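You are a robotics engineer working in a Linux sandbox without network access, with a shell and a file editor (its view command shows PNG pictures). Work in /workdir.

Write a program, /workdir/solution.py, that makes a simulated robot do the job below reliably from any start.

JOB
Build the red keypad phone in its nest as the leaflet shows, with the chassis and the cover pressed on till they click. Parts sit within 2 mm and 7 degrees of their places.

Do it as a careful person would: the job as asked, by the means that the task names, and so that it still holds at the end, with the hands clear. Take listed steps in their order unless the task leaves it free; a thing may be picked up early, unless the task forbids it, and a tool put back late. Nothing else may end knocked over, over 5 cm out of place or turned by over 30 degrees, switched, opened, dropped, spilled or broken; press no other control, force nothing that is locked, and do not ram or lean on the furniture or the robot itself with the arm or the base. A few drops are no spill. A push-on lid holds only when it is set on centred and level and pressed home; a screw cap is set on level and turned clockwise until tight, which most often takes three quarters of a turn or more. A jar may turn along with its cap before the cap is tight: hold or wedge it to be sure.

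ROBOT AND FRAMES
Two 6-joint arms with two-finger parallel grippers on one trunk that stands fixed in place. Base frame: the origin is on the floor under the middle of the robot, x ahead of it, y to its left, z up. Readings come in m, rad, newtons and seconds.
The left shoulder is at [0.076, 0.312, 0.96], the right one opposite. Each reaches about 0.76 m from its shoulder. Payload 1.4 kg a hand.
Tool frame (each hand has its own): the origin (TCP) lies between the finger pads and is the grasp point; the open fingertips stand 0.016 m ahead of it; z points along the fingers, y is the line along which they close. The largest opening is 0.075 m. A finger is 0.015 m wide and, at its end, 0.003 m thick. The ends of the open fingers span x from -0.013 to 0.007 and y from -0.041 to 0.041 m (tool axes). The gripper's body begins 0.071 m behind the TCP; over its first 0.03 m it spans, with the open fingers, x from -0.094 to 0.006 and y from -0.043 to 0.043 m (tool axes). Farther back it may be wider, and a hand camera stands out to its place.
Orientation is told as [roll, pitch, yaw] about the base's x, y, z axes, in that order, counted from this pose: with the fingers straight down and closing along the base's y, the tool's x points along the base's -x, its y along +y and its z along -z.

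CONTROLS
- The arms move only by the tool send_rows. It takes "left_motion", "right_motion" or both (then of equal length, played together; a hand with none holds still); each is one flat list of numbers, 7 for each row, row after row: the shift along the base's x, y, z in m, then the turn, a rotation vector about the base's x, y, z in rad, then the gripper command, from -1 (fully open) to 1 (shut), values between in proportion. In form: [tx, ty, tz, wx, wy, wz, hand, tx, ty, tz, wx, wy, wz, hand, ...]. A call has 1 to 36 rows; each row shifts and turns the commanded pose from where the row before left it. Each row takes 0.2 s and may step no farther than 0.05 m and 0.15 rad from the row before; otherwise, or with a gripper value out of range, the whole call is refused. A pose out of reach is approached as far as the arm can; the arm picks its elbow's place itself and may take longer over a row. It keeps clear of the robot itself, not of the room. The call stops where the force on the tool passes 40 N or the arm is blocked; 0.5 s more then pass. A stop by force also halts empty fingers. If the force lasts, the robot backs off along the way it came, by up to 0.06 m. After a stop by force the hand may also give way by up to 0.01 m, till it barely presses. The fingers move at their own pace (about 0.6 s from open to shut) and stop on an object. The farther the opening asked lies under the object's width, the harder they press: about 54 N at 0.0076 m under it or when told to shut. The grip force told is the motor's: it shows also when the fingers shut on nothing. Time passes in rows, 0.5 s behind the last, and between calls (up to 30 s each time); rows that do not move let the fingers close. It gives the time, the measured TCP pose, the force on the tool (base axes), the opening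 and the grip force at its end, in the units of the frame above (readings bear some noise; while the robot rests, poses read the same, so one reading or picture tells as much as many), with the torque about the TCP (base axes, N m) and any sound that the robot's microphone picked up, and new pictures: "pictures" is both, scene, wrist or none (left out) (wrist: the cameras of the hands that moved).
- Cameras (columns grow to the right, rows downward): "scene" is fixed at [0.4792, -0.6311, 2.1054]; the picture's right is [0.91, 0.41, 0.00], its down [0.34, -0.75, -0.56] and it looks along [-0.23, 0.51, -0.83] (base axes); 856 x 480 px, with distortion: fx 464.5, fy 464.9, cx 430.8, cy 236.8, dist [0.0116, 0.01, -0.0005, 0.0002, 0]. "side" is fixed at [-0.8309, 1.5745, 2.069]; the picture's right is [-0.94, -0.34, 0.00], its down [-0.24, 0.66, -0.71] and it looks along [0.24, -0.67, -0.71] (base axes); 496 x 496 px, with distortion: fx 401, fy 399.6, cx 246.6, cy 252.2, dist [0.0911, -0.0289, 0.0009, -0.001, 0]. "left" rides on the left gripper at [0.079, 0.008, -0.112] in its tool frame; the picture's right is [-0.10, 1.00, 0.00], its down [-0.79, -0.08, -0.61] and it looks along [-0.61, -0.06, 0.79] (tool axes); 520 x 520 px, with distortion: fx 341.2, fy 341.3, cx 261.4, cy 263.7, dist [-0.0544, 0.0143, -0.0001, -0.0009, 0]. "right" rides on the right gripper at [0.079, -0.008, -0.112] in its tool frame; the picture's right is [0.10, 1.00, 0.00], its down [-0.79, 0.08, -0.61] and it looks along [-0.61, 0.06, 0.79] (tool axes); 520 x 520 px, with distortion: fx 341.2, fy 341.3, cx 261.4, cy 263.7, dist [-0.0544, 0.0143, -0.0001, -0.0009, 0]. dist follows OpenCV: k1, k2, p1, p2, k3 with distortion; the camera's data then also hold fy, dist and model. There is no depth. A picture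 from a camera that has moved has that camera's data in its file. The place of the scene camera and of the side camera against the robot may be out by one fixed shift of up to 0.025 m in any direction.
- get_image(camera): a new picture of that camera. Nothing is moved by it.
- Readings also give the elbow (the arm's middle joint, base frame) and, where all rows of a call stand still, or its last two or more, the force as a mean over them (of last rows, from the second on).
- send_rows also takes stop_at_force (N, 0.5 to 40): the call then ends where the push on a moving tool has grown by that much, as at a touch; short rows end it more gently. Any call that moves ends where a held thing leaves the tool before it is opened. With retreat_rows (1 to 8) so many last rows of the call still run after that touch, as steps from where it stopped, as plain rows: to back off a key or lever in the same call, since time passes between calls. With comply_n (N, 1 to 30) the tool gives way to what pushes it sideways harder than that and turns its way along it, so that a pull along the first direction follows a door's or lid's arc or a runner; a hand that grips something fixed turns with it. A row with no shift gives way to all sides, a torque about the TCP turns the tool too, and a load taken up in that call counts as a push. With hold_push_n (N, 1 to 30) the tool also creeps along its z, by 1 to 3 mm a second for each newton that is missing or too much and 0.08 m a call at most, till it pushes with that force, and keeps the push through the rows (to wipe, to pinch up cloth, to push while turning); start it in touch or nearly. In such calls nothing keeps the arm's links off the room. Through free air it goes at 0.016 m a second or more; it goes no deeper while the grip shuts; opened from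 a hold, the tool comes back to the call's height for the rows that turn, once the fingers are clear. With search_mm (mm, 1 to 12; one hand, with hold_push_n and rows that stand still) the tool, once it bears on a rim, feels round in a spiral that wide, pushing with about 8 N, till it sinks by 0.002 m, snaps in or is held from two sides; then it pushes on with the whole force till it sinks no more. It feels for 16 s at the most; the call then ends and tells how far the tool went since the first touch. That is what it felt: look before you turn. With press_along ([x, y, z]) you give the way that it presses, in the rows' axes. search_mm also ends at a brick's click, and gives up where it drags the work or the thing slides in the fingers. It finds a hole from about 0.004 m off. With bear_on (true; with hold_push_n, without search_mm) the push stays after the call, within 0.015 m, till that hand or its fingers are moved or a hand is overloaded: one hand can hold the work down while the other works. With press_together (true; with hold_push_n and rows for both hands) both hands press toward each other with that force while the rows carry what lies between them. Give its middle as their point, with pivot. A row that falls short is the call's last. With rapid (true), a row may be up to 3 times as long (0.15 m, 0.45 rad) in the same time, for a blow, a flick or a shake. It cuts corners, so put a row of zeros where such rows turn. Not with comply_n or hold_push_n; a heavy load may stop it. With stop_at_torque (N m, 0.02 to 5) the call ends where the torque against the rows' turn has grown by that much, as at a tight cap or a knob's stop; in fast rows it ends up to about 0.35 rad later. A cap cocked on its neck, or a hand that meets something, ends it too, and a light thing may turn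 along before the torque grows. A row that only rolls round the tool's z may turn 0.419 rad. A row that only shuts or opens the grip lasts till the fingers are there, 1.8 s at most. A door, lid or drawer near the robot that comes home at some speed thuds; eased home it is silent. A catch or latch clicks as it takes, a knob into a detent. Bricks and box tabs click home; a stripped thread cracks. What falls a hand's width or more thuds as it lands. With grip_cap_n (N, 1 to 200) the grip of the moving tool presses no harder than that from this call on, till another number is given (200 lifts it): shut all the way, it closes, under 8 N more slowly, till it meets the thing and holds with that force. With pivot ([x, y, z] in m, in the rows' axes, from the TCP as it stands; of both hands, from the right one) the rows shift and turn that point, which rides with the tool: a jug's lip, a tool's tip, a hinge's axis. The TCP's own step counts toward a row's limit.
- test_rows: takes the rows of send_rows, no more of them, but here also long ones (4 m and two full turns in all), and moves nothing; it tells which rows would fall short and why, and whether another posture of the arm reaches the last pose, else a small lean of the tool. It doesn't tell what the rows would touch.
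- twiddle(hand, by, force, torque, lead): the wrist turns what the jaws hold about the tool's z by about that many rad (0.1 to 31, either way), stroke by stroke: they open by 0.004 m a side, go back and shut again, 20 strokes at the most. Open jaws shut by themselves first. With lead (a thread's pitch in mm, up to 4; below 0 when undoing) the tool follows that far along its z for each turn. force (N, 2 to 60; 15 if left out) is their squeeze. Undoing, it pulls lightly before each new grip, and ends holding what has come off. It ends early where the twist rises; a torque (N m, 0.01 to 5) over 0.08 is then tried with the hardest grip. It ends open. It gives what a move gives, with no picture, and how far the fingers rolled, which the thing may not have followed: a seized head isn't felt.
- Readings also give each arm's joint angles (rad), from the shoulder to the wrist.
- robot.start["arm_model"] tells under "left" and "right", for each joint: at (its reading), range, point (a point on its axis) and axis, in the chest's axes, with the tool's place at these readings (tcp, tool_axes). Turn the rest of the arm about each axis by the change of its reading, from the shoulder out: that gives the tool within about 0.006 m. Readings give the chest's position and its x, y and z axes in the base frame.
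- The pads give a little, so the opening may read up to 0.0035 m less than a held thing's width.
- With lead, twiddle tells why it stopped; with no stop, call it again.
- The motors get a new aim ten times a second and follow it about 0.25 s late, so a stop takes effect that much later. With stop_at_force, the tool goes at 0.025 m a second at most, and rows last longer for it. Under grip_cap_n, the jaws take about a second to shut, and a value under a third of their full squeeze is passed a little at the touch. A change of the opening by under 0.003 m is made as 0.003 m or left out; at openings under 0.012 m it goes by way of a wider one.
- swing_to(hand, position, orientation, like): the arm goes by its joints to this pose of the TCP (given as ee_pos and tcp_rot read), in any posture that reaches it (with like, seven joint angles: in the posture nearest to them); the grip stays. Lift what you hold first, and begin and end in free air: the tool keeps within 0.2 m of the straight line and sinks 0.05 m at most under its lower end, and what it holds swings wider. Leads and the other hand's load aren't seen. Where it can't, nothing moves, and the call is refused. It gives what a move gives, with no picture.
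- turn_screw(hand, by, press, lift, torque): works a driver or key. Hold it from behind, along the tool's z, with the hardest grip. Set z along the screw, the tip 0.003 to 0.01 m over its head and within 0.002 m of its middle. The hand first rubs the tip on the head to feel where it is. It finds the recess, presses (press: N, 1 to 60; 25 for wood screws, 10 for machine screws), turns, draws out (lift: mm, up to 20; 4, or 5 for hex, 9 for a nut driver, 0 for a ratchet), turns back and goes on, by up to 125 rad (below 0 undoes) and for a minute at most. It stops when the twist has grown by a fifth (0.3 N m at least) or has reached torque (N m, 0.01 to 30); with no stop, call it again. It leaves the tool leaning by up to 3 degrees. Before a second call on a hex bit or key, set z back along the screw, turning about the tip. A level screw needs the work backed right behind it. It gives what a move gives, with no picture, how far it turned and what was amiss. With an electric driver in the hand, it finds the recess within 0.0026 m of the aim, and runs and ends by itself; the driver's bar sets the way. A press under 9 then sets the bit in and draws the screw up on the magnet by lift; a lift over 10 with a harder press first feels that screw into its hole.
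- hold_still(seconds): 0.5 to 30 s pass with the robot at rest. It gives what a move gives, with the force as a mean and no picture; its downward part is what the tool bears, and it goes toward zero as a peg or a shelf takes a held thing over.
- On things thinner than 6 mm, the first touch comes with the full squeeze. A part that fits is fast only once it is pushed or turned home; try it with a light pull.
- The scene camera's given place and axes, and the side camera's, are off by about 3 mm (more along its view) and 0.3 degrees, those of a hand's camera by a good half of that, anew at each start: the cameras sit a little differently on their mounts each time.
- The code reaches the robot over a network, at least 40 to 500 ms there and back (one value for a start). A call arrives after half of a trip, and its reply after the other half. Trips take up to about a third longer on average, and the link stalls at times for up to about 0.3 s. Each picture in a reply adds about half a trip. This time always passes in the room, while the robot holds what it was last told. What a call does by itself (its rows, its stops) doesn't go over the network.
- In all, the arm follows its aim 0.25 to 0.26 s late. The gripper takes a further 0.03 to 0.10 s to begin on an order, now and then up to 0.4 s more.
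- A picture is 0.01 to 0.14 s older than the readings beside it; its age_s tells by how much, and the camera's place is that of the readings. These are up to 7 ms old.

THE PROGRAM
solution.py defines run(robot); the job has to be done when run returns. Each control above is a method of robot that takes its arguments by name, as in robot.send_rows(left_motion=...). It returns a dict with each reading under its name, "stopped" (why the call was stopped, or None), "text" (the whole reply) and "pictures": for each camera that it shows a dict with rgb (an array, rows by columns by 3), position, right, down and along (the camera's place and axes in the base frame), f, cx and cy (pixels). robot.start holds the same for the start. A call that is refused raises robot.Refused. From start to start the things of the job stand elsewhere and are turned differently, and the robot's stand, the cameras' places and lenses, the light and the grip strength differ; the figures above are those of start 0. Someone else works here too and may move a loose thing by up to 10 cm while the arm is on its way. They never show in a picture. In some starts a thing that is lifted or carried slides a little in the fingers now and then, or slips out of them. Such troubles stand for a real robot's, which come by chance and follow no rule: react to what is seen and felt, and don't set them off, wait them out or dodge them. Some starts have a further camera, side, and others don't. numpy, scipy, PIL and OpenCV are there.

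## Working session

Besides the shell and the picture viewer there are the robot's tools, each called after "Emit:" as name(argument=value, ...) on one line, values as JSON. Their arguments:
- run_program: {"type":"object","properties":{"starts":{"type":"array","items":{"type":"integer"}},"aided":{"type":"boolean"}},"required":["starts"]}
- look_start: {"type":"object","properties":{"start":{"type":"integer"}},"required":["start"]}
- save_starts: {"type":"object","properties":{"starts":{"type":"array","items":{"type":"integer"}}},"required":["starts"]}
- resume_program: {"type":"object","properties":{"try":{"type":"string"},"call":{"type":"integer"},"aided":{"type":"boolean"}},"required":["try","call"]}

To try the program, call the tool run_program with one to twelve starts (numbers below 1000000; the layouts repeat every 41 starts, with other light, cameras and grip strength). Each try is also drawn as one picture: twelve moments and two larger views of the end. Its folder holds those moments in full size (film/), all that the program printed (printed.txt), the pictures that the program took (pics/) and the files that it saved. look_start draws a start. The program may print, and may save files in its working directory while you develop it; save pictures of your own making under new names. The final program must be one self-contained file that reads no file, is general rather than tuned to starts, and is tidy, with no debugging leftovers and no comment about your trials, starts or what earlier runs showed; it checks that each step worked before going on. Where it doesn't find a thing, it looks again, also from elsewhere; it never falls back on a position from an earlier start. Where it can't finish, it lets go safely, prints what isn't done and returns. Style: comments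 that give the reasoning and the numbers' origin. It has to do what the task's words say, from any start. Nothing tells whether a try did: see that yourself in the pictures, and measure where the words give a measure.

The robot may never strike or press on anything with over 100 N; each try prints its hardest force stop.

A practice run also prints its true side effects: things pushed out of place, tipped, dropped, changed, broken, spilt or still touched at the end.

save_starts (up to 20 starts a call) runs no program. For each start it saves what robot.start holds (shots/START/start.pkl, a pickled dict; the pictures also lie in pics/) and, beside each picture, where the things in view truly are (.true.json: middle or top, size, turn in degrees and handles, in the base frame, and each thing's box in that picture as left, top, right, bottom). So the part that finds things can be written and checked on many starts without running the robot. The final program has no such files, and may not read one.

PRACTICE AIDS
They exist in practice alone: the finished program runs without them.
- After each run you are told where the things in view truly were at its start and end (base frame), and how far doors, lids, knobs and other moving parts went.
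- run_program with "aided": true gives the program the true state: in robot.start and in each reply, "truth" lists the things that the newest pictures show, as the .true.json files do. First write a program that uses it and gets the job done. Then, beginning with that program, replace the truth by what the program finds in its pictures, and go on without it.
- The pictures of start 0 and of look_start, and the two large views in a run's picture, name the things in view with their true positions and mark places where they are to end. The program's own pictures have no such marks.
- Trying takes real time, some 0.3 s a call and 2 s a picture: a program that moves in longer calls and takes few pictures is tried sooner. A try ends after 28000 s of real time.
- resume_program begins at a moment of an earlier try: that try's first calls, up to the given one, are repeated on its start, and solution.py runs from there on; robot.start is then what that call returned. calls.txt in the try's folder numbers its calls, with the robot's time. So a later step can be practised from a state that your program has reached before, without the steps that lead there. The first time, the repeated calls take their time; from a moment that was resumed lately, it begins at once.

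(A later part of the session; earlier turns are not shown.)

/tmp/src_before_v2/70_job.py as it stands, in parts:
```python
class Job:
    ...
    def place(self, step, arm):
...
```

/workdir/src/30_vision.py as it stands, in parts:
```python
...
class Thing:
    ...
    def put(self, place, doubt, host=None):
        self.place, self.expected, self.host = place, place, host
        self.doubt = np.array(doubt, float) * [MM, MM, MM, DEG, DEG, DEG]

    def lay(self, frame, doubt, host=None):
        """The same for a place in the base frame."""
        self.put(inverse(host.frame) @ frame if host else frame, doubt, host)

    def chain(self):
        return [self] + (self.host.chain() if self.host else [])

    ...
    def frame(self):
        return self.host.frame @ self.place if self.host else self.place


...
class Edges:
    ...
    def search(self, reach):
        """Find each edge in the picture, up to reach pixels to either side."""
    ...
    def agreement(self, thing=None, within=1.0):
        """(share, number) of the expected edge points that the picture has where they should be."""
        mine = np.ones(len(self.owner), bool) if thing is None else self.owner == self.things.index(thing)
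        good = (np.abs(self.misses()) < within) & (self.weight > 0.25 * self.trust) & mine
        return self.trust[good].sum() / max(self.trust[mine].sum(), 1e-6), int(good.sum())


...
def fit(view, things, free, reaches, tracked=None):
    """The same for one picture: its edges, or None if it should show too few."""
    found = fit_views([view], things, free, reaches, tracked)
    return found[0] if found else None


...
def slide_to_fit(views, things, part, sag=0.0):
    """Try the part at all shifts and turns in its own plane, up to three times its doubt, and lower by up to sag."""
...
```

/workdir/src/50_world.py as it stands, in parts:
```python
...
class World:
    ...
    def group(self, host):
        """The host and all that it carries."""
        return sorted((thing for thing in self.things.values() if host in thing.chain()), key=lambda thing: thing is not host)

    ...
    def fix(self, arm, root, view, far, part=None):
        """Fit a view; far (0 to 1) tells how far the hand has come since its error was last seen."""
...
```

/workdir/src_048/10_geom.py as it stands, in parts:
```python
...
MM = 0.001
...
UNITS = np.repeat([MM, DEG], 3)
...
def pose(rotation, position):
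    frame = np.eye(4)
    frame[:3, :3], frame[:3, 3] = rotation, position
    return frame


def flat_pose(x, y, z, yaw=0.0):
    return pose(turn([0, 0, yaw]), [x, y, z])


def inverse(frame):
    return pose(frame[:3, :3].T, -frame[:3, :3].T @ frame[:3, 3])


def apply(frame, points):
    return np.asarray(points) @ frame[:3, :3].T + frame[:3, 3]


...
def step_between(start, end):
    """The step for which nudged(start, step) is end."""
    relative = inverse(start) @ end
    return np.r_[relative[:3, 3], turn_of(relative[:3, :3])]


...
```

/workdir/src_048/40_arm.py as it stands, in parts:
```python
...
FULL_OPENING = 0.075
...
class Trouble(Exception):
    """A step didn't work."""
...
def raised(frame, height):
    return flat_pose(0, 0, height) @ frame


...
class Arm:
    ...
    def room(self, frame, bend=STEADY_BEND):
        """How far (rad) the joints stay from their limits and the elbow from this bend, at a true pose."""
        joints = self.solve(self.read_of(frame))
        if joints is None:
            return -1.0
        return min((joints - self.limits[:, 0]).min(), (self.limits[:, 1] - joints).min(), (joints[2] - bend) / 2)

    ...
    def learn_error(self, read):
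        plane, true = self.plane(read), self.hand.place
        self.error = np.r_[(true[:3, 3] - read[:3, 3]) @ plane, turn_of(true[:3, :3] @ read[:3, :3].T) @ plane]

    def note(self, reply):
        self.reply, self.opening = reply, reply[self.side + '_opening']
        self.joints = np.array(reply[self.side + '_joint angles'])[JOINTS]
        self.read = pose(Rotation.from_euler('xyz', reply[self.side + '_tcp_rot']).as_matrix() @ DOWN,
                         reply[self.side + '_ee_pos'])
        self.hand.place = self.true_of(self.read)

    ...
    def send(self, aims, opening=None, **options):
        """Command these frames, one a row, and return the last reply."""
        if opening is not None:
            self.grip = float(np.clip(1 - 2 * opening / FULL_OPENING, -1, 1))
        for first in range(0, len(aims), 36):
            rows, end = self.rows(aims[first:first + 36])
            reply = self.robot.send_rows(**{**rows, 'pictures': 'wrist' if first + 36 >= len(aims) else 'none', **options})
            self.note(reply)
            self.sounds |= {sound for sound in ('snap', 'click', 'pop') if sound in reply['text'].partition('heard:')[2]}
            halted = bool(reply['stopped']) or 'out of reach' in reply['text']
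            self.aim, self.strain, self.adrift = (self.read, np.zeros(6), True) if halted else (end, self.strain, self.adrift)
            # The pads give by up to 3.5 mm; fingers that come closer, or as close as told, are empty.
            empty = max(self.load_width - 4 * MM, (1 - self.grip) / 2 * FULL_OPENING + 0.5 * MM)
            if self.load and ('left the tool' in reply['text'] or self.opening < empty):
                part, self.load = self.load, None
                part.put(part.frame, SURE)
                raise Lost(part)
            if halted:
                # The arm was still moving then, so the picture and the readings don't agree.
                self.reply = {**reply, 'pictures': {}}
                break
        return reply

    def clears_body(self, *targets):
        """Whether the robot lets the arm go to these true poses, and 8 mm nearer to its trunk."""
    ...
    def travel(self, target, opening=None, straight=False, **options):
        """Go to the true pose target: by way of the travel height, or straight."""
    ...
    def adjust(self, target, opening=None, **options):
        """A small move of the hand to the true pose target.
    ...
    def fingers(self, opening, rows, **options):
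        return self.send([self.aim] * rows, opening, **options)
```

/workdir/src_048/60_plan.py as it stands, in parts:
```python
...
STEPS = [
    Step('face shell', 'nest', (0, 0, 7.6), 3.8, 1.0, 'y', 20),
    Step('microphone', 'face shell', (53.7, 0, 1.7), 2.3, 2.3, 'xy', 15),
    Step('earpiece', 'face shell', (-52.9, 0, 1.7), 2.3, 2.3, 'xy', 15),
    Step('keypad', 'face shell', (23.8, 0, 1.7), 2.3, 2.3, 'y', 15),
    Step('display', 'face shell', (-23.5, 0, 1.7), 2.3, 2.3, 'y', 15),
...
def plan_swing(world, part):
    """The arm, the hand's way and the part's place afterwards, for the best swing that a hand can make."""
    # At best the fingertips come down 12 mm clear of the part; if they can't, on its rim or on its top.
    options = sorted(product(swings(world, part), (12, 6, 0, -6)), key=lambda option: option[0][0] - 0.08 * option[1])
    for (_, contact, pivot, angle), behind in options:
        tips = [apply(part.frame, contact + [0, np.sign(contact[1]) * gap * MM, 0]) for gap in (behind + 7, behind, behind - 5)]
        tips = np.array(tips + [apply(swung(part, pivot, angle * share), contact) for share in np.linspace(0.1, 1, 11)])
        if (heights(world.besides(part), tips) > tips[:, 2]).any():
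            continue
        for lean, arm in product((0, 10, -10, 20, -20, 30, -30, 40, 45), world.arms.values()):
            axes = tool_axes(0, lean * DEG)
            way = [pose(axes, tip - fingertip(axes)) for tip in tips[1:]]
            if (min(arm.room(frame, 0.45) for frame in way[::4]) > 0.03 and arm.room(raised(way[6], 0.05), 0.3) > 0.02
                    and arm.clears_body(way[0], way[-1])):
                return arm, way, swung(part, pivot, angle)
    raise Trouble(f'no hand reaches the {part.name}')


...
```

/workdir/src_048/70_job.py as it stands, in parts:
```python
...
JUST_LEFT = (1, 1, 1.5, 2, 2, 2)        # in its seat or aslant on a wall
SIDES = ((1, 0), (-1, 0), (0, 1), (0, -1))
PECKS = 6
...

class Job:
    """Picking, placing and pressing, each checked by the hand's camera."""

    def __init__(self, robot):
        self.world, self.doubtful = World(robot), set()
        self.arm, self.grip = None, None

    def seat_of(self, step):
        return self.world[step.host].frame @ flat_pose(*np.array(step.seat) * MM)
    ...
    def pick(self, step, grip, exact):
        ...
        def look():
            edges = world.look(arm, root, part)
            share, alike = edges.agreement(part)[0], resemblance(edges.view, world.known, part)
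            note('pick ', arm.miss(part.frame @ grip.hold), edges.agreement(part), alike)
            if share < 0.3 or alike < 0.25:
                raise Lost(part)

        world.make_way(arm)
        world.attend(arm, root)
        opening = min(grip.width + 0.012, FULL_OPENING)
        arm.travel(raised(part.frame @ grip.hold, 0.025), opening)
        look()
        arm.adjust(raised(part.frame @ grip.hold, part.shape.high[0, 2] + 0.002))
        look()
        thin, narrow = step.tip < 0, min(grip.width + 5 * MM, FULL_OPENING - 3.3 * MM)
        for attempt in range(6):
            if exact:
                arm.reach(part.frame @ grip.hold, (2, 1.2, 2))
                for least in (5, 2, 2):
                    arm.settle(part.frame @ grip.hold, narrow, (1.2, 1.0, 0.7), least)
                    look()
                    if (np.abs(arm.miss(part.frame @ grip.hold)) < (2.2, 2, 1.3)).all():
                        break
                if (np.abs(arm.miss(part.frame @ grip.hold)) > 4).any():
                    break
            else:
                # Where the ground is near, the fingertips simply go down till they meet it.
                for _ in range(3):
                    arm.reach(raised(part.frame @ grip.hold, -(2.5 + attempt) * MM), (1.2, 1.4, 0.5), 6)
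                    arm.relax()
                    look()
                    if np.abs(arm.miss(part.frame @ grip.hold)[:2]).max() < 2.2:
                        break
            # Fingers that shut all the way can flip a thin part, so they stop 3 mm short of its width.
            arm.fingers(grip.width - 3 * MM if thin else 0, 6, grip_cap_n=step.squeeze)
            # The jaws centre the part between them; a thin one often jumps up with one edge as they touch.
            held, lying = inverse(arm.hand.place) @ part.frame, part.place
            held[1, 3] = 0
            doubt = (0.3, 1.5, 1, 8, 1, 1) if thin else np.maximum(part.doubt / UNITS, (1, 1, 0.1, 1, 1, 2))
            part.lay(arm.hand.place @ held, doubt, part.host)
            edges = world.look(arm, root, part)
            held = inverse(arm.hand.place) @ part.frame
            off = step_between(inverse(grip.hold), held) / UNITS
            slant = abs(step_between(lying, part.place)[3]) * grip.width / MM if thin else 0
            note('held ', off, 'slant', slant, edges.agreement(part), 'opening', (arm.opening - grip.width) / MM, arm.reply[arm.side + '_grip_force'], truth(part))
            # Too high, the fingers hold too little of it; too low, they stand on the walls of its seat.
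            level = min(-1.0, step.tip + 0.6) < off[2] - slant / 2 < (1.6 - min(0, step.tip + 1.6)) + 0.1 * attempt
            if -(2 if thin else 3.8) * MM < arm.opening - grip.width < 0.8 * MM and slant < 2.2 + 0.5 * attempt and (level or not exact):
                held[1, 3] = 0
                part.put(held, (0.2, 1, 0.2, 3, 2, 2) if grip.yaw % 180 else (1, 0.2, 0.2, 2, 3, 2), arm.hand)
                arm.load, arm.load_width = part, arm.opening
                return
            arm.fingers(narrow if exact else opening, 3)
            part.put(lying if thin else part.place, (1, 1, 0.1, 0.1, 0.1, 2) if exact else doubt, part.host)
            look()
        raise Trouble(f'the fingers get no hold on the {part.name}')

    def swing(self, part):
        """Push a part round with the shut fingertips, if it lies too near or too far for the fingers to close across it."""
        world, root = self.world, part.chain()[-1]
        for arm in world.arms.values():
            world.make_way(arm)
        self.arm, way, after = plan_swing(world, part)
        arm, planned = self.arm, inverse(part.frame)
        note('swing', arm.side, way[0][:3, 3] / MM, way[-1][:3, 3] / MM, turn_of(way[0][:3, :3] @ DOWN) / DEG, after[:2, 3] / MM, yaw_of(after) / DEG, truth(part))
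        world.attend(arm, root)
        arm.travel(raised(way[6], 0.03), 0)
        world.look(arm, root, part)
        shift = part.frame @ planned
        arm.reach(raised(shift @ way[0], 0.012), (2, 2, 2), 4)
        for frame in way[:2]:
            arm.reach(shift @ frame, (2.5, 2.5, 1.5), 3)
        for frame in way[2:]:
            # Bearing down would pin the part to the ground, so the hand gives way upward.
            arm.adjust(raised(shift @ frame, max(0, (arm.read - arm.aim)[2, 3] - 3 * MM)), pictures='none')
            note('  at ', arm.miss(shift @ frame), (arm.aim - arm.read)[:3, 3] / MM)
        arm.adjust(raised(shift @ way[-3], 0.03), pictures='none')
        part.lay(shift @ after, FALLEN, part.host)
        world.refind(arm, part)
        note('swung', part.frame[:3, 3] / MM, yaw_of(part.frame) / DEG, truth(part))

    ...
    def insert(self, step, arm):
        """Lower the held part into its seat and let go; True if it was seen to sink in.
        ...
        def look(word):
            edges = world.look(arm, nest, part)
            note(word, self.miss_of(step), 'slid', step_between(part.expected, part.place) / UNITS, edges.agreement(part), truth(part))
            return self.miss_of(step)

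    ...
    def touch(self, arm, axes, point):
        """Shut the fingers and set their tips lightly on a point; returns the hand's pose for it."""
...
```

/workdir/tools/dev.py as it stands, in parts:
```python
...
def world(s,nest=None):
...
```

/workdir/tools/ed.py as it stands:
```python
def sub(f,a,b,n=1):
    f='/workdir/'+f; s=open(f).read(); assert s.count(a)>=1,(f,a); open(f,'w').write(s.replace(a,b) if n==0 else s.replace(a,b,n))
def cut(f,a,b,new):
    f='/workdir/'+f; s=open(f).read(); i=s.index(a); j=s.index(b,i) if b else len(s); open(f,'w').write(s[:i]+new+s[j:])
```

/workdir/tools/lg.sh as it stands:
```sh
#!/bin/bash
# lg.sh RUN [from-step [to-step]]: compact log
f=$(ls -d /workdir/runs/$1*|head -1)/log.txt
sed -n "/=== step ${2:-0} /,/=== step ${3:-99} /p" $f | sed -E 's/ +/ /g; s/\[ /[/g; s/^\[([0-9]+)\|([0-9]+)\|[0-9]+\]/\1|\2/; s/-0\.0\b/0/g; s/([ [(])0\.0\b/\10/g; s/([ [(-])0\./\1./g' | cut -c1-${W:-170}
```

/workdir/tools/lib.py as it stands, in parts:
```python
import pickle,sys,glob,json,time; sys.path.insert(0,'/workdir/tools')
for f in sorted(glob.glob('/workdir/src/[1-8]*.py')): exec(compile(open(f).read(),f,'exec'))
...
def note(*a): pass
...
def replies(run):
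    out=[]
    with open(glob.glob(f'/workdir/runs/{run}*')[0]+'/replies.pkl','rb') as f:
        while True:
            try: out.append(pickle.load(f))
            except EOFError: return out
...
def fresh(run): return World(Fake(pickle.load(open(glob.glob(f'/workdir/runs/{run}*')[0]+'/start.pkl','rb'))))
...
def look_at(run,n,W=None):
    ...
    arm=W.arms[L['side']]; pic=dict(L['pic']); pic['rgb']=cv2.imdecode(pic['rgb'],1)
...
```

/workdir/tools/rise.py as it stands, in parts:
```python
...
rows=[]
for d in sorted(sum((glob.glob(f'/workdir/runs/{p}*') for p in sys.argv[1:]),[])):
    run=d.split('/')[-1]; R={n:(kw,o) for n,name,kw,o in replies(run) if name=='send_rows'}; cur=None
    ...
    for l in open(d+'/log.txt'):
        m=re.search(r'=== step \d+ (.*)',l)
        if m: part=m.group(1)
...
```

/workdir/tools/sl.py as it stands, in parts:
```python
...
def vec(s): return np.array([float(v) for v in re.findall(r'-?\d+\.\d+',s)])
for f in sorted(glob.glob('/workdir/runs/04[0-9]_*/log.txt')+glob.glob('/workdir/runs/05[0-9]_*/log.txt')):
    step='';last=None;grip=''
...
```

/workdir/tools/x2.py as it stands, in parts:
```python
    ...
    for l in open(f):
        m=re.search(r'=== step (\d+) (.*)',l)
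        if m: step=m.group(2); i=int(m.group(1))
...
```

View /workdir/view/p.png

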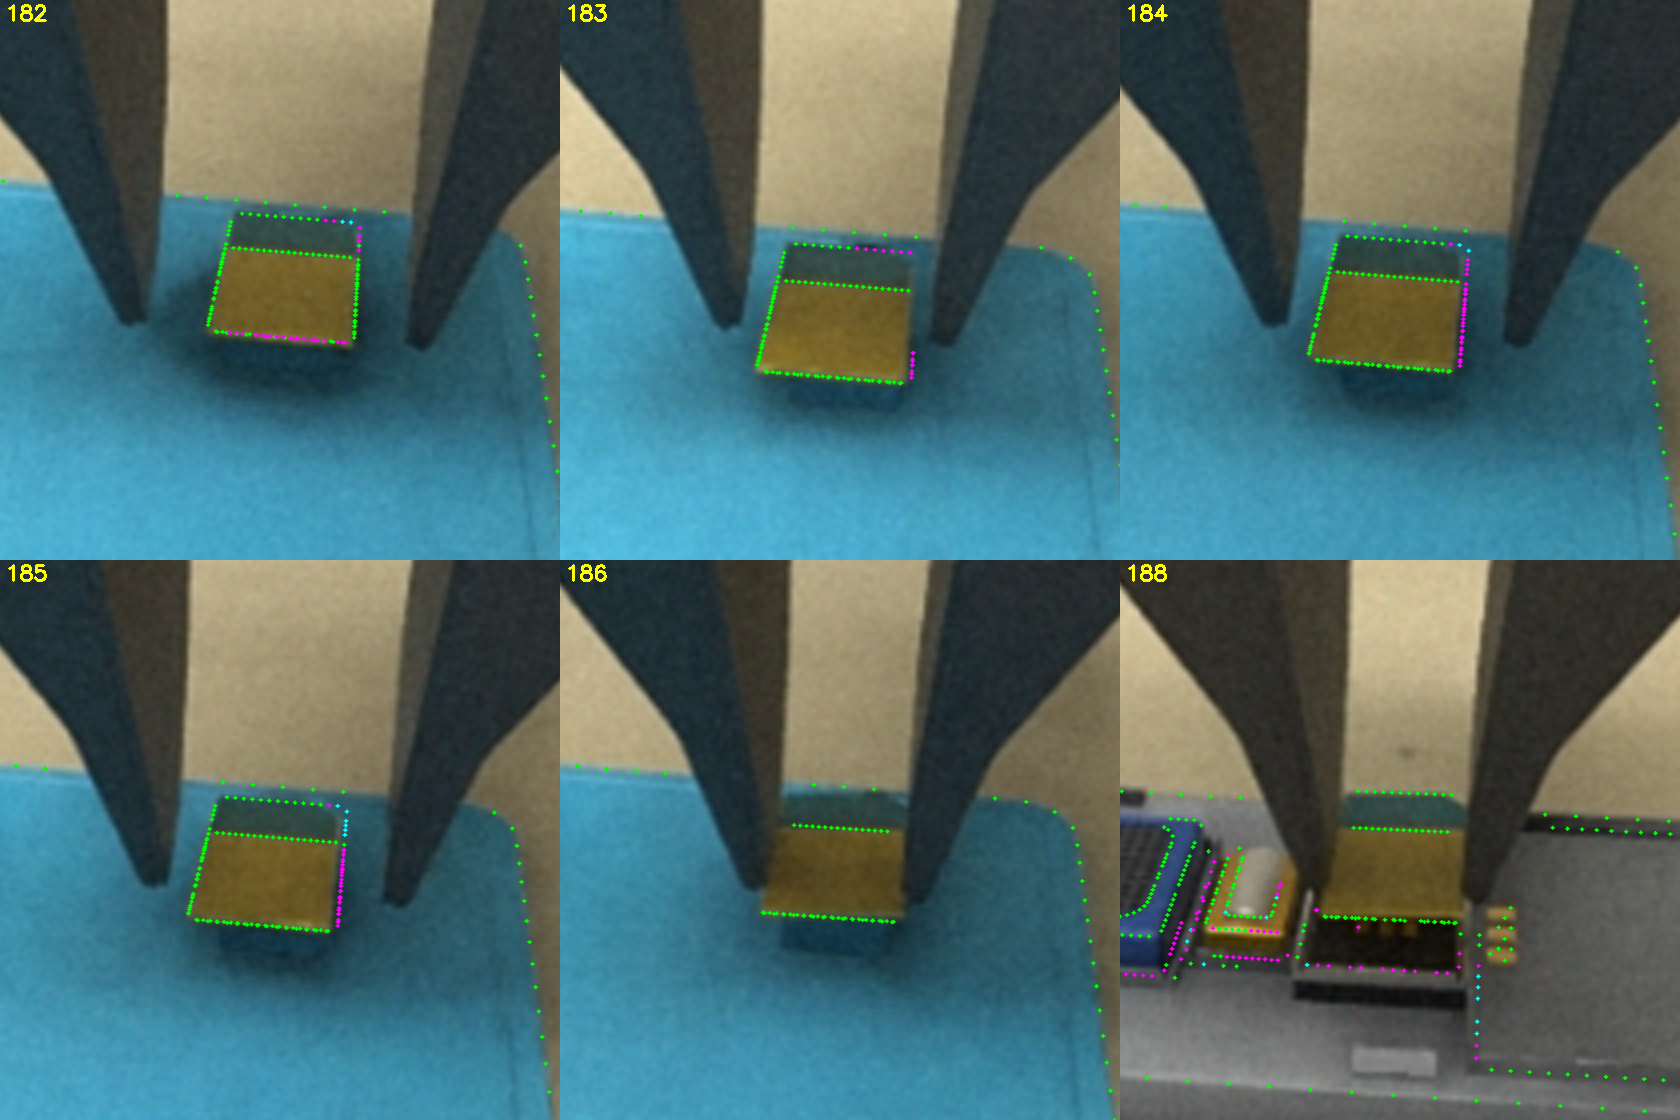

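```bash
cd /workdir && cat > tools/inhand.py <<'E'
import sys,re; sys.path.insert(0,'/workdir/tools')
from lib import *
import lib
# inhand.py RUNS OUT PARTS key=value...: replays picks and in-hand fits of recorded runs with other priors
def in_jaws(yaw,d): return np.array(d)[[1,0,2,4,3,5]] if yaw%180 else np.array(d)
P=dict(HELD=(0.25,0.2,1.0,2,3,2),FREE=None,THIN=(0.3,1.5,1,8,1,1)); [exec(a,{},P) for a in sys.argv[4:]]; out=[]
for d in sorted(sum((glob.glob(f'/workdir/runs/{p}*') for p in sys.argv[1].split(',')),[])):
    run=d.split('/')[-1]; W=fresh(run); R={n:o for n,name,kw,o in replies(run)}; cur=None; chain=None; step=None
    for l in open(d+'/log.txt'):
        m=re.search(r'=== step (\d+) (.*)',l)
        if m and m.group(2)!='end': step=STEPS[int(m.group(1))]; cur=None
        if not step or sys.argv[3]!='all' and not any(step.part.startswith(p) for p in sys.argv[3].split(',')): continue
        if '] grip ' in l: yaw=int(l.split('grip')[1].split()[1]); lean=int(l.split('grip')[1].split()[2]); chain=None
        w=re.match(r'\[(\d+)\|(\d+)\|\d+\] (pick|held|over|hover|down) ',l)
        if not w: continue
        n,k,word=int(w.group(1)),int(w.group(2)),w.group(3)
        if word in('pick','held'):
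            W,arm,v,L=look_at(run,k,W); part=W[step.part]; root=part.chain()[-1]
            if chain is None:
                arm.learn_error(arm.read)
                if P['FREE'] and part.host and part.doubt[0]<.3*MM: part.doubt=np.array(P['FREE'])*UNITS
            else:
                arm.error=chain['error']; vars(part).update(chain['part']); arm.note(R[n-1]); before=arm.hand.place[2,3]; arm.note(R[n])
                if word=='held':
                    rise=max(0,arm.hand.place[2,3]-before)/MM; held=inverse(arm.hand.place)@part.frame; held[1,3]=0; thin=step.tip<0
                    doubt=in_jaws(yaw,P['THIN'] if thin else (0.4,1,0.7+rise/2,1,1,2))
                    if not thin and part.doubt[2]>.5*MM: doubt=np.maximum(doubt,part.doubt/UNITS)
                    part.lay(raised(arm.hand.place@held,(0.3+rise/2)*MM),doubt,part.host)
                mv=step_between(chain['read'],arm.read); W.fix(arm,root,v,min(1,np.linalg.norm(mv[:3])/0.4+np.linalg.norm(mv[3:])/6),part); arm.learn_error(arm.read)
            if word=='pick': chain=dict(error=arm.error,part=dict(vars(part)),read=arm.read)
            else: held=inverse(arm.hand.place)@part.frame; held[1,3]=0; cur=dict(anchor=held,place=held,k=k,rise=rise)
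            continue
        if not cur or cur.get('n',0)>=3: continue
        W,arm,v,L=look_at(run,k,W); part=W[step.part]
        if part.host is not arm.hand or step.part not in (L['truth'] or {}): continue
        cur['n']=cur.get('n',0)+1
        seat=W[step.host].frame@flat_pose(*np.array(step.seat)*MM); mid=[0,0,part.shape.high[:,2].max()/2]
        old=apply(inverse(seat)@part.frame,mid)/MM
        part.put(cur['anchor'],in_jaws(yaw,P['HELD']),arm.hand); part.place=pose(cur['place'][:3,:3],cur['anchor'][:3,3])
        slide_to_fit([v],W.known,part,6*MM); e=fit(v,W.known,[part],(3.01,2.5,2),[part]); cur['place']=part.place
        new=apply(inverse(seat)@part.frame,mid)/MM; t=L['truth'][step.part]; c=np.array(t['centre'])*1e3
        nx=W['nest'].frame[:2,3]*1e3; tn=np.round((nx-[384,10])/50)*50+[384,10]; dn=c[:2]-tn
        host=step_between(W['nest'].frame,seat)/MM
        true=np.array([-dn[1]-host[0],dn[0]-host[1],c[2]-seat[2,3]*1e3])
        out.append((run,k,step.part,yaw,word,old-true,new-true,step_between(part.expected,part.place)/UNITS,e.agreement()[0] if e else 0,cur['k'],cur['rise'],lean,t.get('tilt',0)))
pickle.dump(out,open(sys.argv[2],'wb'))
E
cat > tools/inhand4.py <<'E'
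import pickle,sys,numpy as np
np.set_printoptions(precision=1,suppress=True,linewidth=200,floatmode='fixed',sign=' ')
T=[{} for _ in sys.argv[1:]]
for t,f in zip(T,sys.argv[1:]):
    for r in pickle.load(open(f,'rb')):
        if r[-1]<45: t.setdefault((r[2][:8],r[0][:3]+r[0][9:],r[9],r[3],r[11]),[]).append(r)
for k in sorted(T[0]): print(*k,'old',np.mean([r[5] for r in T[0][k]],0),*[np.mean([r[6] for r in t[k]],0) for t in T])
E
(python tools/inhand.py 041,048 /tmp/a.pkl test &  python tools/inhand.py 041,048 /tmp/b.pkl test "FREE=(1.5,1.5,.05,.1,.1,2)"; wait) && python tools/inhand4.py /tmp/a.pkl /tmp/b.pkl
```

```text
test car 048129 189 180 0 old [ 1.3  0.0  1.5] [ 0.1 -0.2 -0.3] [ 1.1 -0.0  1.3]
test car 048132 159 180 0 old [-0.1  0.2  0.6] [-0.6  0.2 -0.3] [-0.2  0.2  0.5]
test car 048133 186 90 25 old [ 0.1 -4.4  2.3] [ 0.1 -5.0  2.8] [ 0.1 -1.2  0.3]
test car 048134 188 180 0 old [ 1.5  0.0  1.4] [ 0.1 -0.1 -0.6] [ 0.9  0.0  0.8]
test car 048137 126 180 0 old [ 0.1 -0.1  0.8] [ 0.0 -0.1  0.8] [ 0.7 -0.2  1.9]
test car 048138 128 180 0 old [ 0.1 -0.1  0.2] [ 0.1 -0.1  0.1] [ 0.2 -0.1  0.3]
test car 048141 140 180 0 old [-0.1 -0.2  0.4] [-0.1 -0.2  0.4] [ 0.3 -0.2  1.1]
test car 048142 159 180 0 old [ 0.0 -0.1  0.6] [-0.1 -0.1  0.4] [ 0.3 -0.1  1.1]
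test car 048144 166 90 15 old [-0.1 -1.1  0.6] [-0.1 -2.2  1.8] [-0.1 -2.4  2.0]
```

```bash
cd /workdir && python - <<'E'
import sys,re; sys.path.insert(0,'/workdir/tools')
from lib import *
for run,ks in (('048_start144',range(163,169)),('048_start133',range(181,189))):
    W=fresh(run)
    for k in ks:
        W,arm,v,L=look_at(run,k,W); p=W['test card']; t=L['truth'].get('test card'); b=L['truth'].get('small battery')
        print(run,k,'read',arm.read[:3,3]/MM,'hand',arm.hand.place[:3,3]/MM,'card',p.frame[:3,3]/MM,'in hand',(inverse(arm.hand.place)@p.frame)[:3,3]/MM,t and (t['centre'],t['tilt']),'batt',W['small battery'].frame[:2,3]/MM,b and b['centre'])
E
python tools/looks.py 048_start144 163 165 166 -c 260 -s 1
```

```text
048_start144 163 read [ 571.3 -198.3  794.4] hand [ 571.38 -201.57  793.03] card [ 577.58 -197.25  750.3 ] in hand [ 4.4  3.7 43. ] ([0.577, -0.197, 0.75], 0) batt [492.39 -86.11] [0.492, -0.087, 0.753]
048_start144 164 read [ 574.7 -193.7  767. ] hand [ 574.73 -197.25  765.7 ] card [ 577.56 -197.19  750.3 ] in hand [ 1.24 -0.29 15.61] ([0.577, -0.197, 0.75], 0) batt [492.39 -86.11] [0.492, -0.087, 0.753]
048_start144 165 read [ 573.2 -194.5  766.5] hand [ 573.09 -196.8   764.94] card [ 577.57 -197.19  750.3 ] in hand [-0.49 -1.   15.27] ([0.577, -0.197, 0.75], 0) batt [492.39 -86.11] [0.492, -0.087, 0.753]
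048_start144 166 read [ 572.8 -194.7  766.1] hand [ 572.65 -196.93  764.48] card [ 578.16 -196.2   750.67] in hand [-1.77 -0.06 14.78] ([0.578, -0.196, 0.751], 1) batt [492.39 -86.11] [0.492, -0.087, 0.753]
048_start144 167 read [425.4  64.  802.1] hand [424.73  64.99 799.61] card [429.62  64.79 785.57] in hand [-1.7   0.   14.77] ([0.432, 0.056, 0.786], 2) batt [492.39 -86.11] [0.492, -0.087, 0.753]
048_start144 168 read [426.9  69.9 784. ] hand [426.55  70.47 781.25] card [431.44  70.48 767.24] in hand [-1.63  0.   14.75] ([0.434, 0.062, 0.767], 2) batt [492.39 -86.11] [0.492, -0.087, 0.753]
048_start133 181 read [ 595.8 -238.5  797.2] hand [ 595.58 -241.63  796.54] card [ 598.04 -237.34  750.3 ] in hand [17.26  5.52 42.83] ([0.598, -0.236, 0.75], 0) batt [ 535.45 -112.18] [0.534, -0.111, 0.753]
048_start133 182 read [ 590.6 -233.   764.2] hand [ 590.36 -235.87  763.61] card [ 598.03 -237.25  750.3 ] in hand [-1.47 -0.9  15.33] ([0.598, -0.236, 0.75], 0) batt [ 535.45 -112.18] [0.534, -0.111, 0.753]
048_start133 183 read [ 595.2 -234.2  765.8] hand [ 598.19 -236.18  763.01] card [ 598.06 -237.11  750.3 ] in hand [ 5.45 -0.97 11.48] ([0.598, -0.235, 0.75], 0) batt [ 535.45 -112.18] [0.534, -0.111, 0.753]
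048_start133 184 read [ 591.7 -234.8  767.3] hand [ 595.52 -237.39  763.63] card [ 598.09 -237.23  750.31] in hand [ 3.33  0.28 13.15] ([0.598, -0.235, 0.75], 0) batt [ 535.45 -112.18] [0.534, -0.111, 0.753]
048_start133 185 read [ 590.2 -235.3  768.1] hand [ 594.32 -237.61  764.48] card [ 598.1  -237.3   750.31] in hand [ 2.61  0.48 14.43] ([0.598, -0.235, 0.75], 0) batt [ 535.45 -112.18] [0.534, -0.111, 0.753]
048_start133 186 read [ 589.8 -235.1  768.2] hand [ 593.95 -237.46  764.72] card [ 598.99 -237.62  750.92] in hand [ 1.26  0.07 14.64] ([0.598, -0.236, 0.751], 4) batt [ 535.45 -112.18] [0.534, -0.111, 0.753]
048_start133 187 read [479.   65.2 804.4] hand [476.4   63.74 800.85] card [481.1   63.66 786.94] in hand [ 1.3  -0.   14.62] ([0.487, 0.062, 0.785], 4) batt [ 535.45 -112.18] [0.534, -0.111, 0.753]
048_start133 188 read [479.3  63.7 786.9] hand [476.23  62.96 782.99] card [480.93  63.13 769.16] in hand [ 1.56 -0.   14.52] ([0.487, 0.061, 0.767], 3) batt [ 535.45 -112.18] [0.534, -0.111, 0.753]
```

View /workdir/view/p.png

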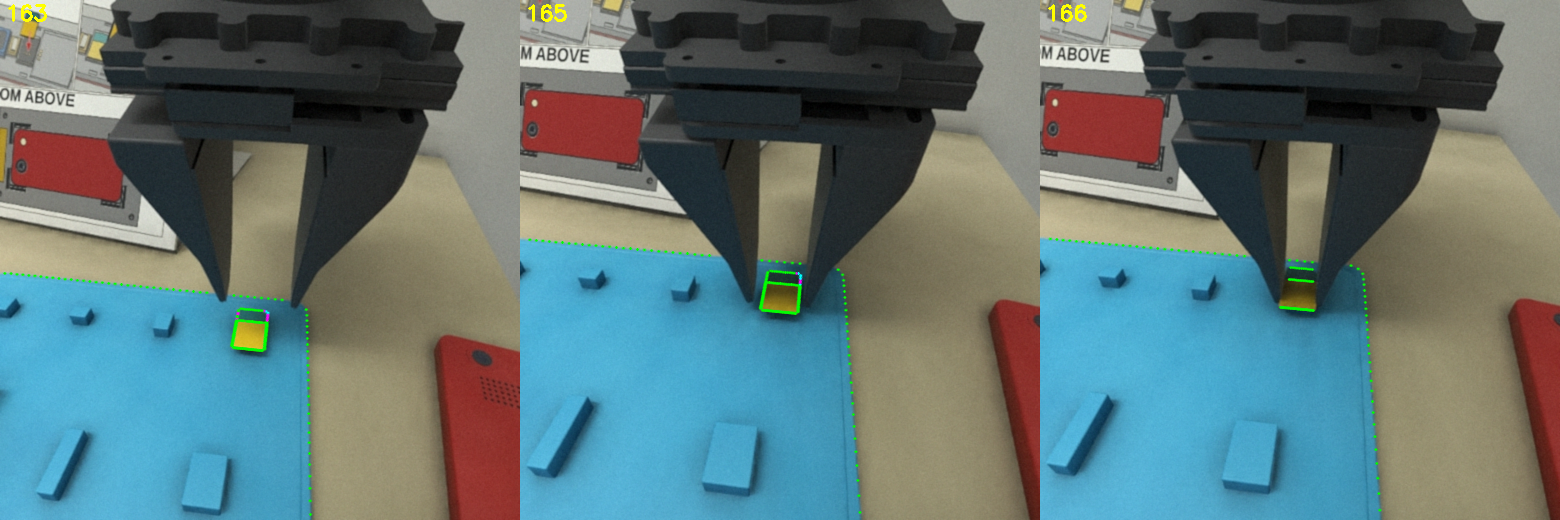

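```bash
cd /workdir && (python tools/inhand.py 040,041,048 /tmp/a.pkl test &  python tools/inhand.py 040,041,048 /tmp/b.pkl test "FREE=(.5,.5,.05,.1,.1,1)" "THIN=(0.6,1.5,.6,8,1,1)"; wait) && python tools/inhand.py 040,041,048 /tmp/c.pkl test "THIN=(0.6,1.5,.6,8,2,1)" && python tools/inhand4.py /tmp/a.pkl /tmp/b.pkl /tmp/c.pkl
```

```text
Still running in the background as job /tmp/bash_jobs.1000/4087381d3a44 (pid 13671).
```

```bash
cd /workdir && cat /tmp/bash_jobs.1000/4087381d3a44/stdout; cat /tmp/bash_jobs.1000/4087381d3a44/rc; cat > tools/rise2.py <<'E'
import sys,re; sys.path.insert(0,'/workdir/tools')
from lib import *
rows=[]
for d in sorted(glob.glob('/workdir/runs/048*')):
    run=d.split('/')[-1]; R={n:(kw,o) for n,name,kw,o in replies(run) if name=='send_rows'}
    for l in open(d+'/log.txt'):
        m=re.search(r'=== step \d+ (.*)',l)
        if m: part=m.group(1)
        if '] grip ' in l: grip=l.split('grip')[1].split()
        if '] held ' in l:
            n=int(l[1:].split('|')[0]); s=grip[0]
            if not all(n-i in R for i in range(7)): continue
            z=[R[n-i][1][s+'_ee_pos'][2]*1e3 for i in range(6,-1,-1)]; cz=[np.array(R[n-i][0].get(s+'_motion',[0]*7)).reshape(-1,7)[:,2].sum()*1e3 for i in range(5,-1,-1)]
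            op=[R[n-i][1][s+'_opening']*1e3 for i in range(3,-1,-1)]
            rows.append((run[9:],n,part[:8],grip[:3],np.diff(z),np.array(cz),np.array(op),R[n-1][1][s+'_force'][2],R[n-1][1][s+'_joint angles'][3]))
np.set_printoptions(precision=1,floatmode='fixed',sign=' ')
for r in sorted(rows,key=lambda r:-abs(r[4][-1]))[:22]: print(*r)
print(len(rows),np.percentile([r[4][-1] for r in rows],[2,10,50,90,98]))
y=np.array([r[4][-1] for r in rows]); X=np.array([[1,*r[4][:-1],*r[5][:-1],r[7]] for r in rows]); c=np.linalg.lstsq(X,y,rcond=None)[0]; np.set_printoptions(precision=2); print(c,y.std(),(y-X@c).std())
E
python tools/rise2.py
```

```text
140 96 micropho ['left', '180', '0'] [-0.9  0.2  1.8  0.5  0.6  3.0] [ 0.5  0.9  0.8  0.1  0.0  0.0] [ 18.1  21.0  21.0   0.0] -0.1 1.059
138 563 small ba ['right', '180', '0'] [-1.3  0.0  1.3  0.2  0.0  2.6] [ 0.4  0.9  0.9  0.4  0.0  0.0] [ 51.8  48.7  48.7  43.4] -0.9 1.569
142 881 small ba ['right', '180', '0'] [-0.1 -0.3  0.2  0.5  0.0  2.6] [ 0.2  0.2  0.4  0.3  0.0  0.0] [ 53.2  50.4  50.4  43.4] -0.4 1.361
141 507 camera ['right', '90', '5'] [-1.6  0.3  0.7  2.8  0.0  2.3] [ 0.7  1.3  1.2  0.9  0.0  0.0] [ 22.1  19.0  19.0  12.2] 0.0 1.216
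144 640 loudspea ['left', '0', '0'] [ 0.1  0.9  0.1  0.5  0.0  2.2] [ 0.8  0.8  0.4  0.4  0.0  0.0] [ 29.4  32.4  32.4  23.1] -0.3 1.484
133 580 vibratio ['left', '0', '5'] [-0.1  0.6  0.2  0.3  0.0  2.0] [ 0.7  0.7  0.5  0.4  0.0  0.0] [ 23.9  20.8  20.8  15.2] -1.1 1.414
133 791 loudspea ['right', '0', '0'] [ 0.1  0.2  0.4  0.9  0.0  2.0] [ 0.8  0.7  0.7  0.5  0.0  0.0] [ 32.2  29.5  29.5  23.2] -0.5 1.25
142 456 torch la ['right', '180', '10'] [-0.4  0.0 -1.1 -1.4  0.0 -2.0] [-1.2 -1.0 -1.0 -0.6  0.0  0.0] [ 17.1  14.3  14.3   8.4] 0.6 1.072
144 444 torch la ['right', '90', '15'] [-2.5 -0.6  0.1  1.5  0.0  1.9] [-0.3  0.7  0.9  0.9  0.0  0.0] [ 15.9  18.9  18.9   9.9] 0.4 0.815
132 733 test car ['right', '180', '0'] [-0.1  0.0 -0.1 -1.1  0.0 -1.9] [-0.7 -0.7 -0.7 -0.7  0.0  0.0] [ 30.2  33.3  33.3  23.7] 0.1 1.342
141 90 micropho ['left', '90', '5'] [ 1.4 -0.1  0.0  0.5  0.0  1.9] [ 0.8  0.3  0.3  0.3  0.0  0.0] [ 13.6  17.7  17.7   7.8] -0.6 1.325
138 320 torch la ['right', '180', '10'] [ 0.0 -0.7  0.1  0.9  0.1  1.8] [ 0.3  0.3  0.6  0.6  0.0  0.0] [ 14.3  17.4  17.4   7.7] -0.2 1.34
142 785 test car ['right', '180', '0'] [ 0.9  0.3 -0.2  1.7 -0.5  1.8] [ 1.0  0.6  0.5  0.6  0.0  0.0] [ 31.1  34.2  34.2  24.4] -0.8 1.18
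142 121 earpiece ['left', '0', '5'] [-1.7  0.4  1.3  1.3  0.1  1.6] [ 0.6  1.2  1.1  0.6  0.0  0.0] [ 26.0  23.0  23.0  17.1] 0.3 1.049
133 196 display ['left', '0', '5'] [ 0.0 -0.1 -2.2  0.0  0.0 -1.6] [-0.7 -0.7 -0.6  0.3  0.0  0.0] [ 49.0  46.2  46.2  39.4] 0.1 1.372
132 723 test car ['right', '180', '0'] [-0.2  0.2  0.1  2.0  0.0  1.4] [ 0.6  0.7  0.6  0.6  0.0  0.0] [ 30.4  33.5  33.5  24.2] -1.1 1.347
138 269 vibratio ['right', '180', '5'] [-0.2  0.1  0.1  1.1  0.1  1.4] [ 0.3  0.4  0.3  0.3  0.0  0.0] [ 24.5  21.4  21.4  15.2] -0.3 1.379
135 157 display ['left', '0', '0'] [ 0.2  0.1 -0.1  1.0 -0.2  1.4] [ 0.6  0.5  0.4  0.5  0.0  0.0] [ 46.4  46.4  46.4  39.5] 0.5 1.808
133 113 earpiece ['left', '90', '15'] [ 3.2  2.1 -3.7 -1.1 -0.1 -1.3] [ 0.0 -1.3 -2.1 -0.6  0.0  0.0] [ 15.8  18.9  18.9   9.0] 0.5 0.96
144 364 vibratio ['left', '0', '0'] [ 0.2  1.2  0.3 -0.5  0.1  1.2] [ 0.7  0.7  0.2  0.1  0.0  0.0] [ 24.6  20.7  20.7  15.3] -0.8 1.41
129 149 keypad ['left', '90', '0'] [-0.2 -0.9  0.8  0.9 -0.3  1.1] [ 0.5  0.5  0.9  0.6  0.0  0.0] [ 50.6  50.6  50.6  43.6] 0.1 1.508
144 453 torch la ['right', '90', '15'] [-2.0  1.3  1.8 -2.4  0.0 -1.1] [-0.3  0.5 -0.1 -0.8  0.0  0.0] [ 15.9  18.9  18.9   9.9] 0.4 0.799
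201 [-1.1 -0.5  0.1  1.0  2.2]
[ 0.01 -0.01 -0.20 -0.03 -0.03  0.17 -0.03  0.64 -0.00  0.07  0.00 -0.14] 0.7015574579182549 0.6341861046034889cat: /tmp/bash_jobs.1000/4087381d3a44/rc: No such file or directory
```

```bash
cd /workdir && ps aux | grep inhand | grep -v grep | cut -c1-160; ls -la /tmp/*.pkl; W=200 tools/lg.sh 048_start145 6 7 | grep -v 'head pan' | head -30
```

```text
-rw-r--r-- 1 agent agent 73938 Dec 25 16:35 /tmp/G.pkl
-rw-r--r-- 1 agent agent 11218 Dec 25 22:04 /tmp/a.pkl
-rw-r--r-- 1 agent agent 11218 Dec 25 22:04 /tmp/b.pkl
306|72 === step 6 chassis
728|72 swing left [168.5 -80.3 762.6] [223.0 -84.0 762.6] [0 30.0 0] [221.1 -120.7] 43.96 T[189 -112 0 y90 t0]
740|73 at [-2.2 -2.0 5.4] [2.1 0 -3.7]
741|73 at [.4 -2.0 4.6] [5.1 4.4 -10.7]
742|73 at [-2.2 1.7 5.1] [3.2 2.7 -5.1]
743|73 at [1.8 1.4 4.6] [4.4 .9 -7.4]
744|73 at [1.4 1.6 4.5] [6.6 0 -8.1]
745|73 at [1.8 1.8 4.9] [8.6 -1.8 -7.7]
746|73 at [-1.8 -.6 4.9] [6.4 -1.1 -7.9]
747|73 at [-.9 -.7 4.9] [5.6 -.3 -8.0]
748|73 at [.7 .1 4.6] [6.6 -.2 -7.7]
749|73 at [.3 .5 4.8] [7.0 -.6 -7.8]
750|73 at [-.1 1.0 4.8] [7.0 -1.5 -7.9]
753|74 make out chassis .48 [207.9 -104.5 739.7] 74.61 .78 .92
753|74 make out chassis .48 [207.3 -100.8 741.6] 165.77 .14 .56
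753|74 make out chassis .48 [207.9 -104.6 739.7] -105.35 .45 .92
753|74 make out chassis .48 [205.5 -100.3 741.6] -14.14 .19 .56
753|74 make out chassis .39 [134.4 -112.7 740.0] 85.28 .03 .95
753|74 make out chassis .39 [133.3 -111.6 739.9] 171.51 .04 .87
753|74 make out chassis .39 [134.8 -112.2 740.0] -91.38 .07 .95
753|74 make out chassis .39 [130.4 -112.3 740.0] -5.03 .03 .87
753|74 make out chassis .39 [99.1 -84.5 740.0] 13.57 .00 .94
753|74 make out chassis .39 [99.2 -84.5 740.0] 103.58 .00 .94
753|74 make out chassis .39 [99.1 -84.5 740.0] -166.43 .00 .95
753|74 make out chassis .39 [99.2 -84.5 740.0] -76.42 .00 .95
753|74 make out chassis .37 [130.8 -143.2 740.0] 88.52 .07 .97
753|74 make out chassis .37 [128.8 -144.1 740.0] -178.66 .02 .91
753|74 make out chassis .37 [130.8 -143.7 740.0] -91.44 .07 .97
753|74 make out chassis .37 [125.4 -143.4 740.0] -3.04 .05 .89
753|75 weak look chassis None
```

```bash
cd /workdir && PYTHONPATH=tools:$PYTHONPATH python - <<'E'
from ed import *
J='src/70_job.py'
sub(J,'''SIDES = (''','''HELD = (0.25, 0.2, 1, 2, 3, 2)          # along and across the jaws: a part slides down in them, or pivots between them
SIDES = (''')
sub(J,'''class Job:''','''def in_jaws(grip, doubt):
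    """A doubt that is given along and across the jaws, in the held part's own axes."""
    return np.array(doubt)[[1, 0, 2, 4, 3, 5]] if grip.yaw % 180 else np.array(doubt)


class Job:''')
sub(J,'''        look()
        arm.adjust(raised(part.frame @ grip.hold, part.shape.high[0, 2] + 0.002))
        look()
        thin, narrow = step.tip < 0, min(grip.width + 5 * MM, FULL_OPENING - 3.3 * MM)
''','''        look()
        if not arm.clears_body(part.frame @ grip.hold):
            raise Trouble(f'the {part.name} lies too near the robot')
        arm.adjust(raised(part.frame @ grip.hold, part.shape.high[0, 2] + 0.002))
        look()
        thin, narrow = step.tip < 0, min(grip.width + 7 * MM, FULL_OPENING - 3.3 * MM)
''')
cut(J,'''            # Fingers that shut all the way can flip''','''            edges = world.look(arm, root, part)
            held = inverse''','''            # Fingers that shut all the way can flip a thin part, so they stop 3 mm short of its width.
            height, lying, unsure = arm.hand.place[2, 3], part.place, part.doubt / UNITS
            arm.fingers(grip.width - 3 * MM if thin else 0, 6, grip_cap_n=step.squeeze)
            # The jaws centre the part and lift it a little, the more if the hand has risen as they shut.
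            # A thin part often jumps up with one edge as they touch.
            rise, held = max(0, arm.hand.place[2, 3] - height) / MM, inverse(arm.hand.place) @ part.frame
            held[1, 3] = 0
            doubt = in_jaws(grip, (0.5, 1.5, 0.7 + rise / 2, 8, 1, 1) if thin else (0.4, 1, 0.7 + rise / 2, 1, 1, 2))
            # Where its height was not known, neither was its place along the line of sight.
            if unsure[2] > 0.5 and not thin:
                doubt = np.maximum(doubt, unsure)
            part.lay(raised(arm.hand.place @ held, (0.3 + rise / 2) * MM), doubt, part.host)
''')
sub(J,'''            slant = abs(step_between(lying, part.place)[3]) *''','''            slant = abs(in_jaws(grip, step_between(lying, part.place))[3]) *''')
sub(J,'''                part.put(held, (0.2, 1, 0.2, 3, 2, 2) if grip.yaw % 180 else (1, 0.2, 0.2, 2, 3, 2), arm.hand)''','''                part.put(held, in_jaws(grip, HELD), arm.hand)''')
sub(J,'''            part.put(lying if thin else part.place, (1, 1, 0.1, 0.1, 0.1, 2) if exact else doubt, part.host)''','''            part.put(lying, np.maximum(unsure, (1, 1, 0.1, 0.1, 0.1, 3)), part.host)''')
sub(J,'''def in_jaws(grip, doubt):
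    """A doubt that is given along and across the jaws, in the held part's own axes."""
    return np.array(doubt)[[1, 0, 2, 4, 3, 5]] if grip.yaw % 180 else np.array(doubt)''','''def in_jaws(grip, sizes):
    """The sizes of three shifts and three turns, changed between the jaws' axes and those of the held part."""
    return np.array(sizes)[[1, 0, 2, 4, 3, 5]] if grip.yaw % 180 else np.array(sizes)''')
# swing
sub(J,'''        arm.travel(raised(way[6], 0.03), 0)
        world.look(arm, root, part)
''','''        arm.travel(raised(way[-1], 0.03), 0)
        # So near the trunk the robot's base may hide the part, whose place is known from the last search.
        with suppress(Lost):
            world.look(arm, root, part)
''')
sub('src/60_plan.py','arm.room(raised(way[6], 0.05), 0.3)','arm.room(raised(way[-1], 0.05), 0.3)')
E
grep -n "way\[" src/70_job.py
```

```text
109:        note('swing', arm.side, way[0][:3, 3] / MM, way[-1][:3, 3] / MM, turn_of(way[0][:3, :3] @ DOWN) / DEG, after[:2, 3] / MM, yaw_of(after) / DEG, truth(part))
111:        arm.travel(raised(way[-1], 0.03), 0)
116:        arm.reach(raised(shift @ way[0], 0.012), (2, 2, 2), 4)
117:        for frame in way[:2]:
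119:        for frame in way[2:]:
123:        arm.adjust(raised(shift @ way[-3], 0.03), pictures='none')
298:        arm, axes = ways[np.argmax([room + 0.05 * (room > 0.03 and way[0] is arm) for room, way in zip(rooms, ways)])]
```

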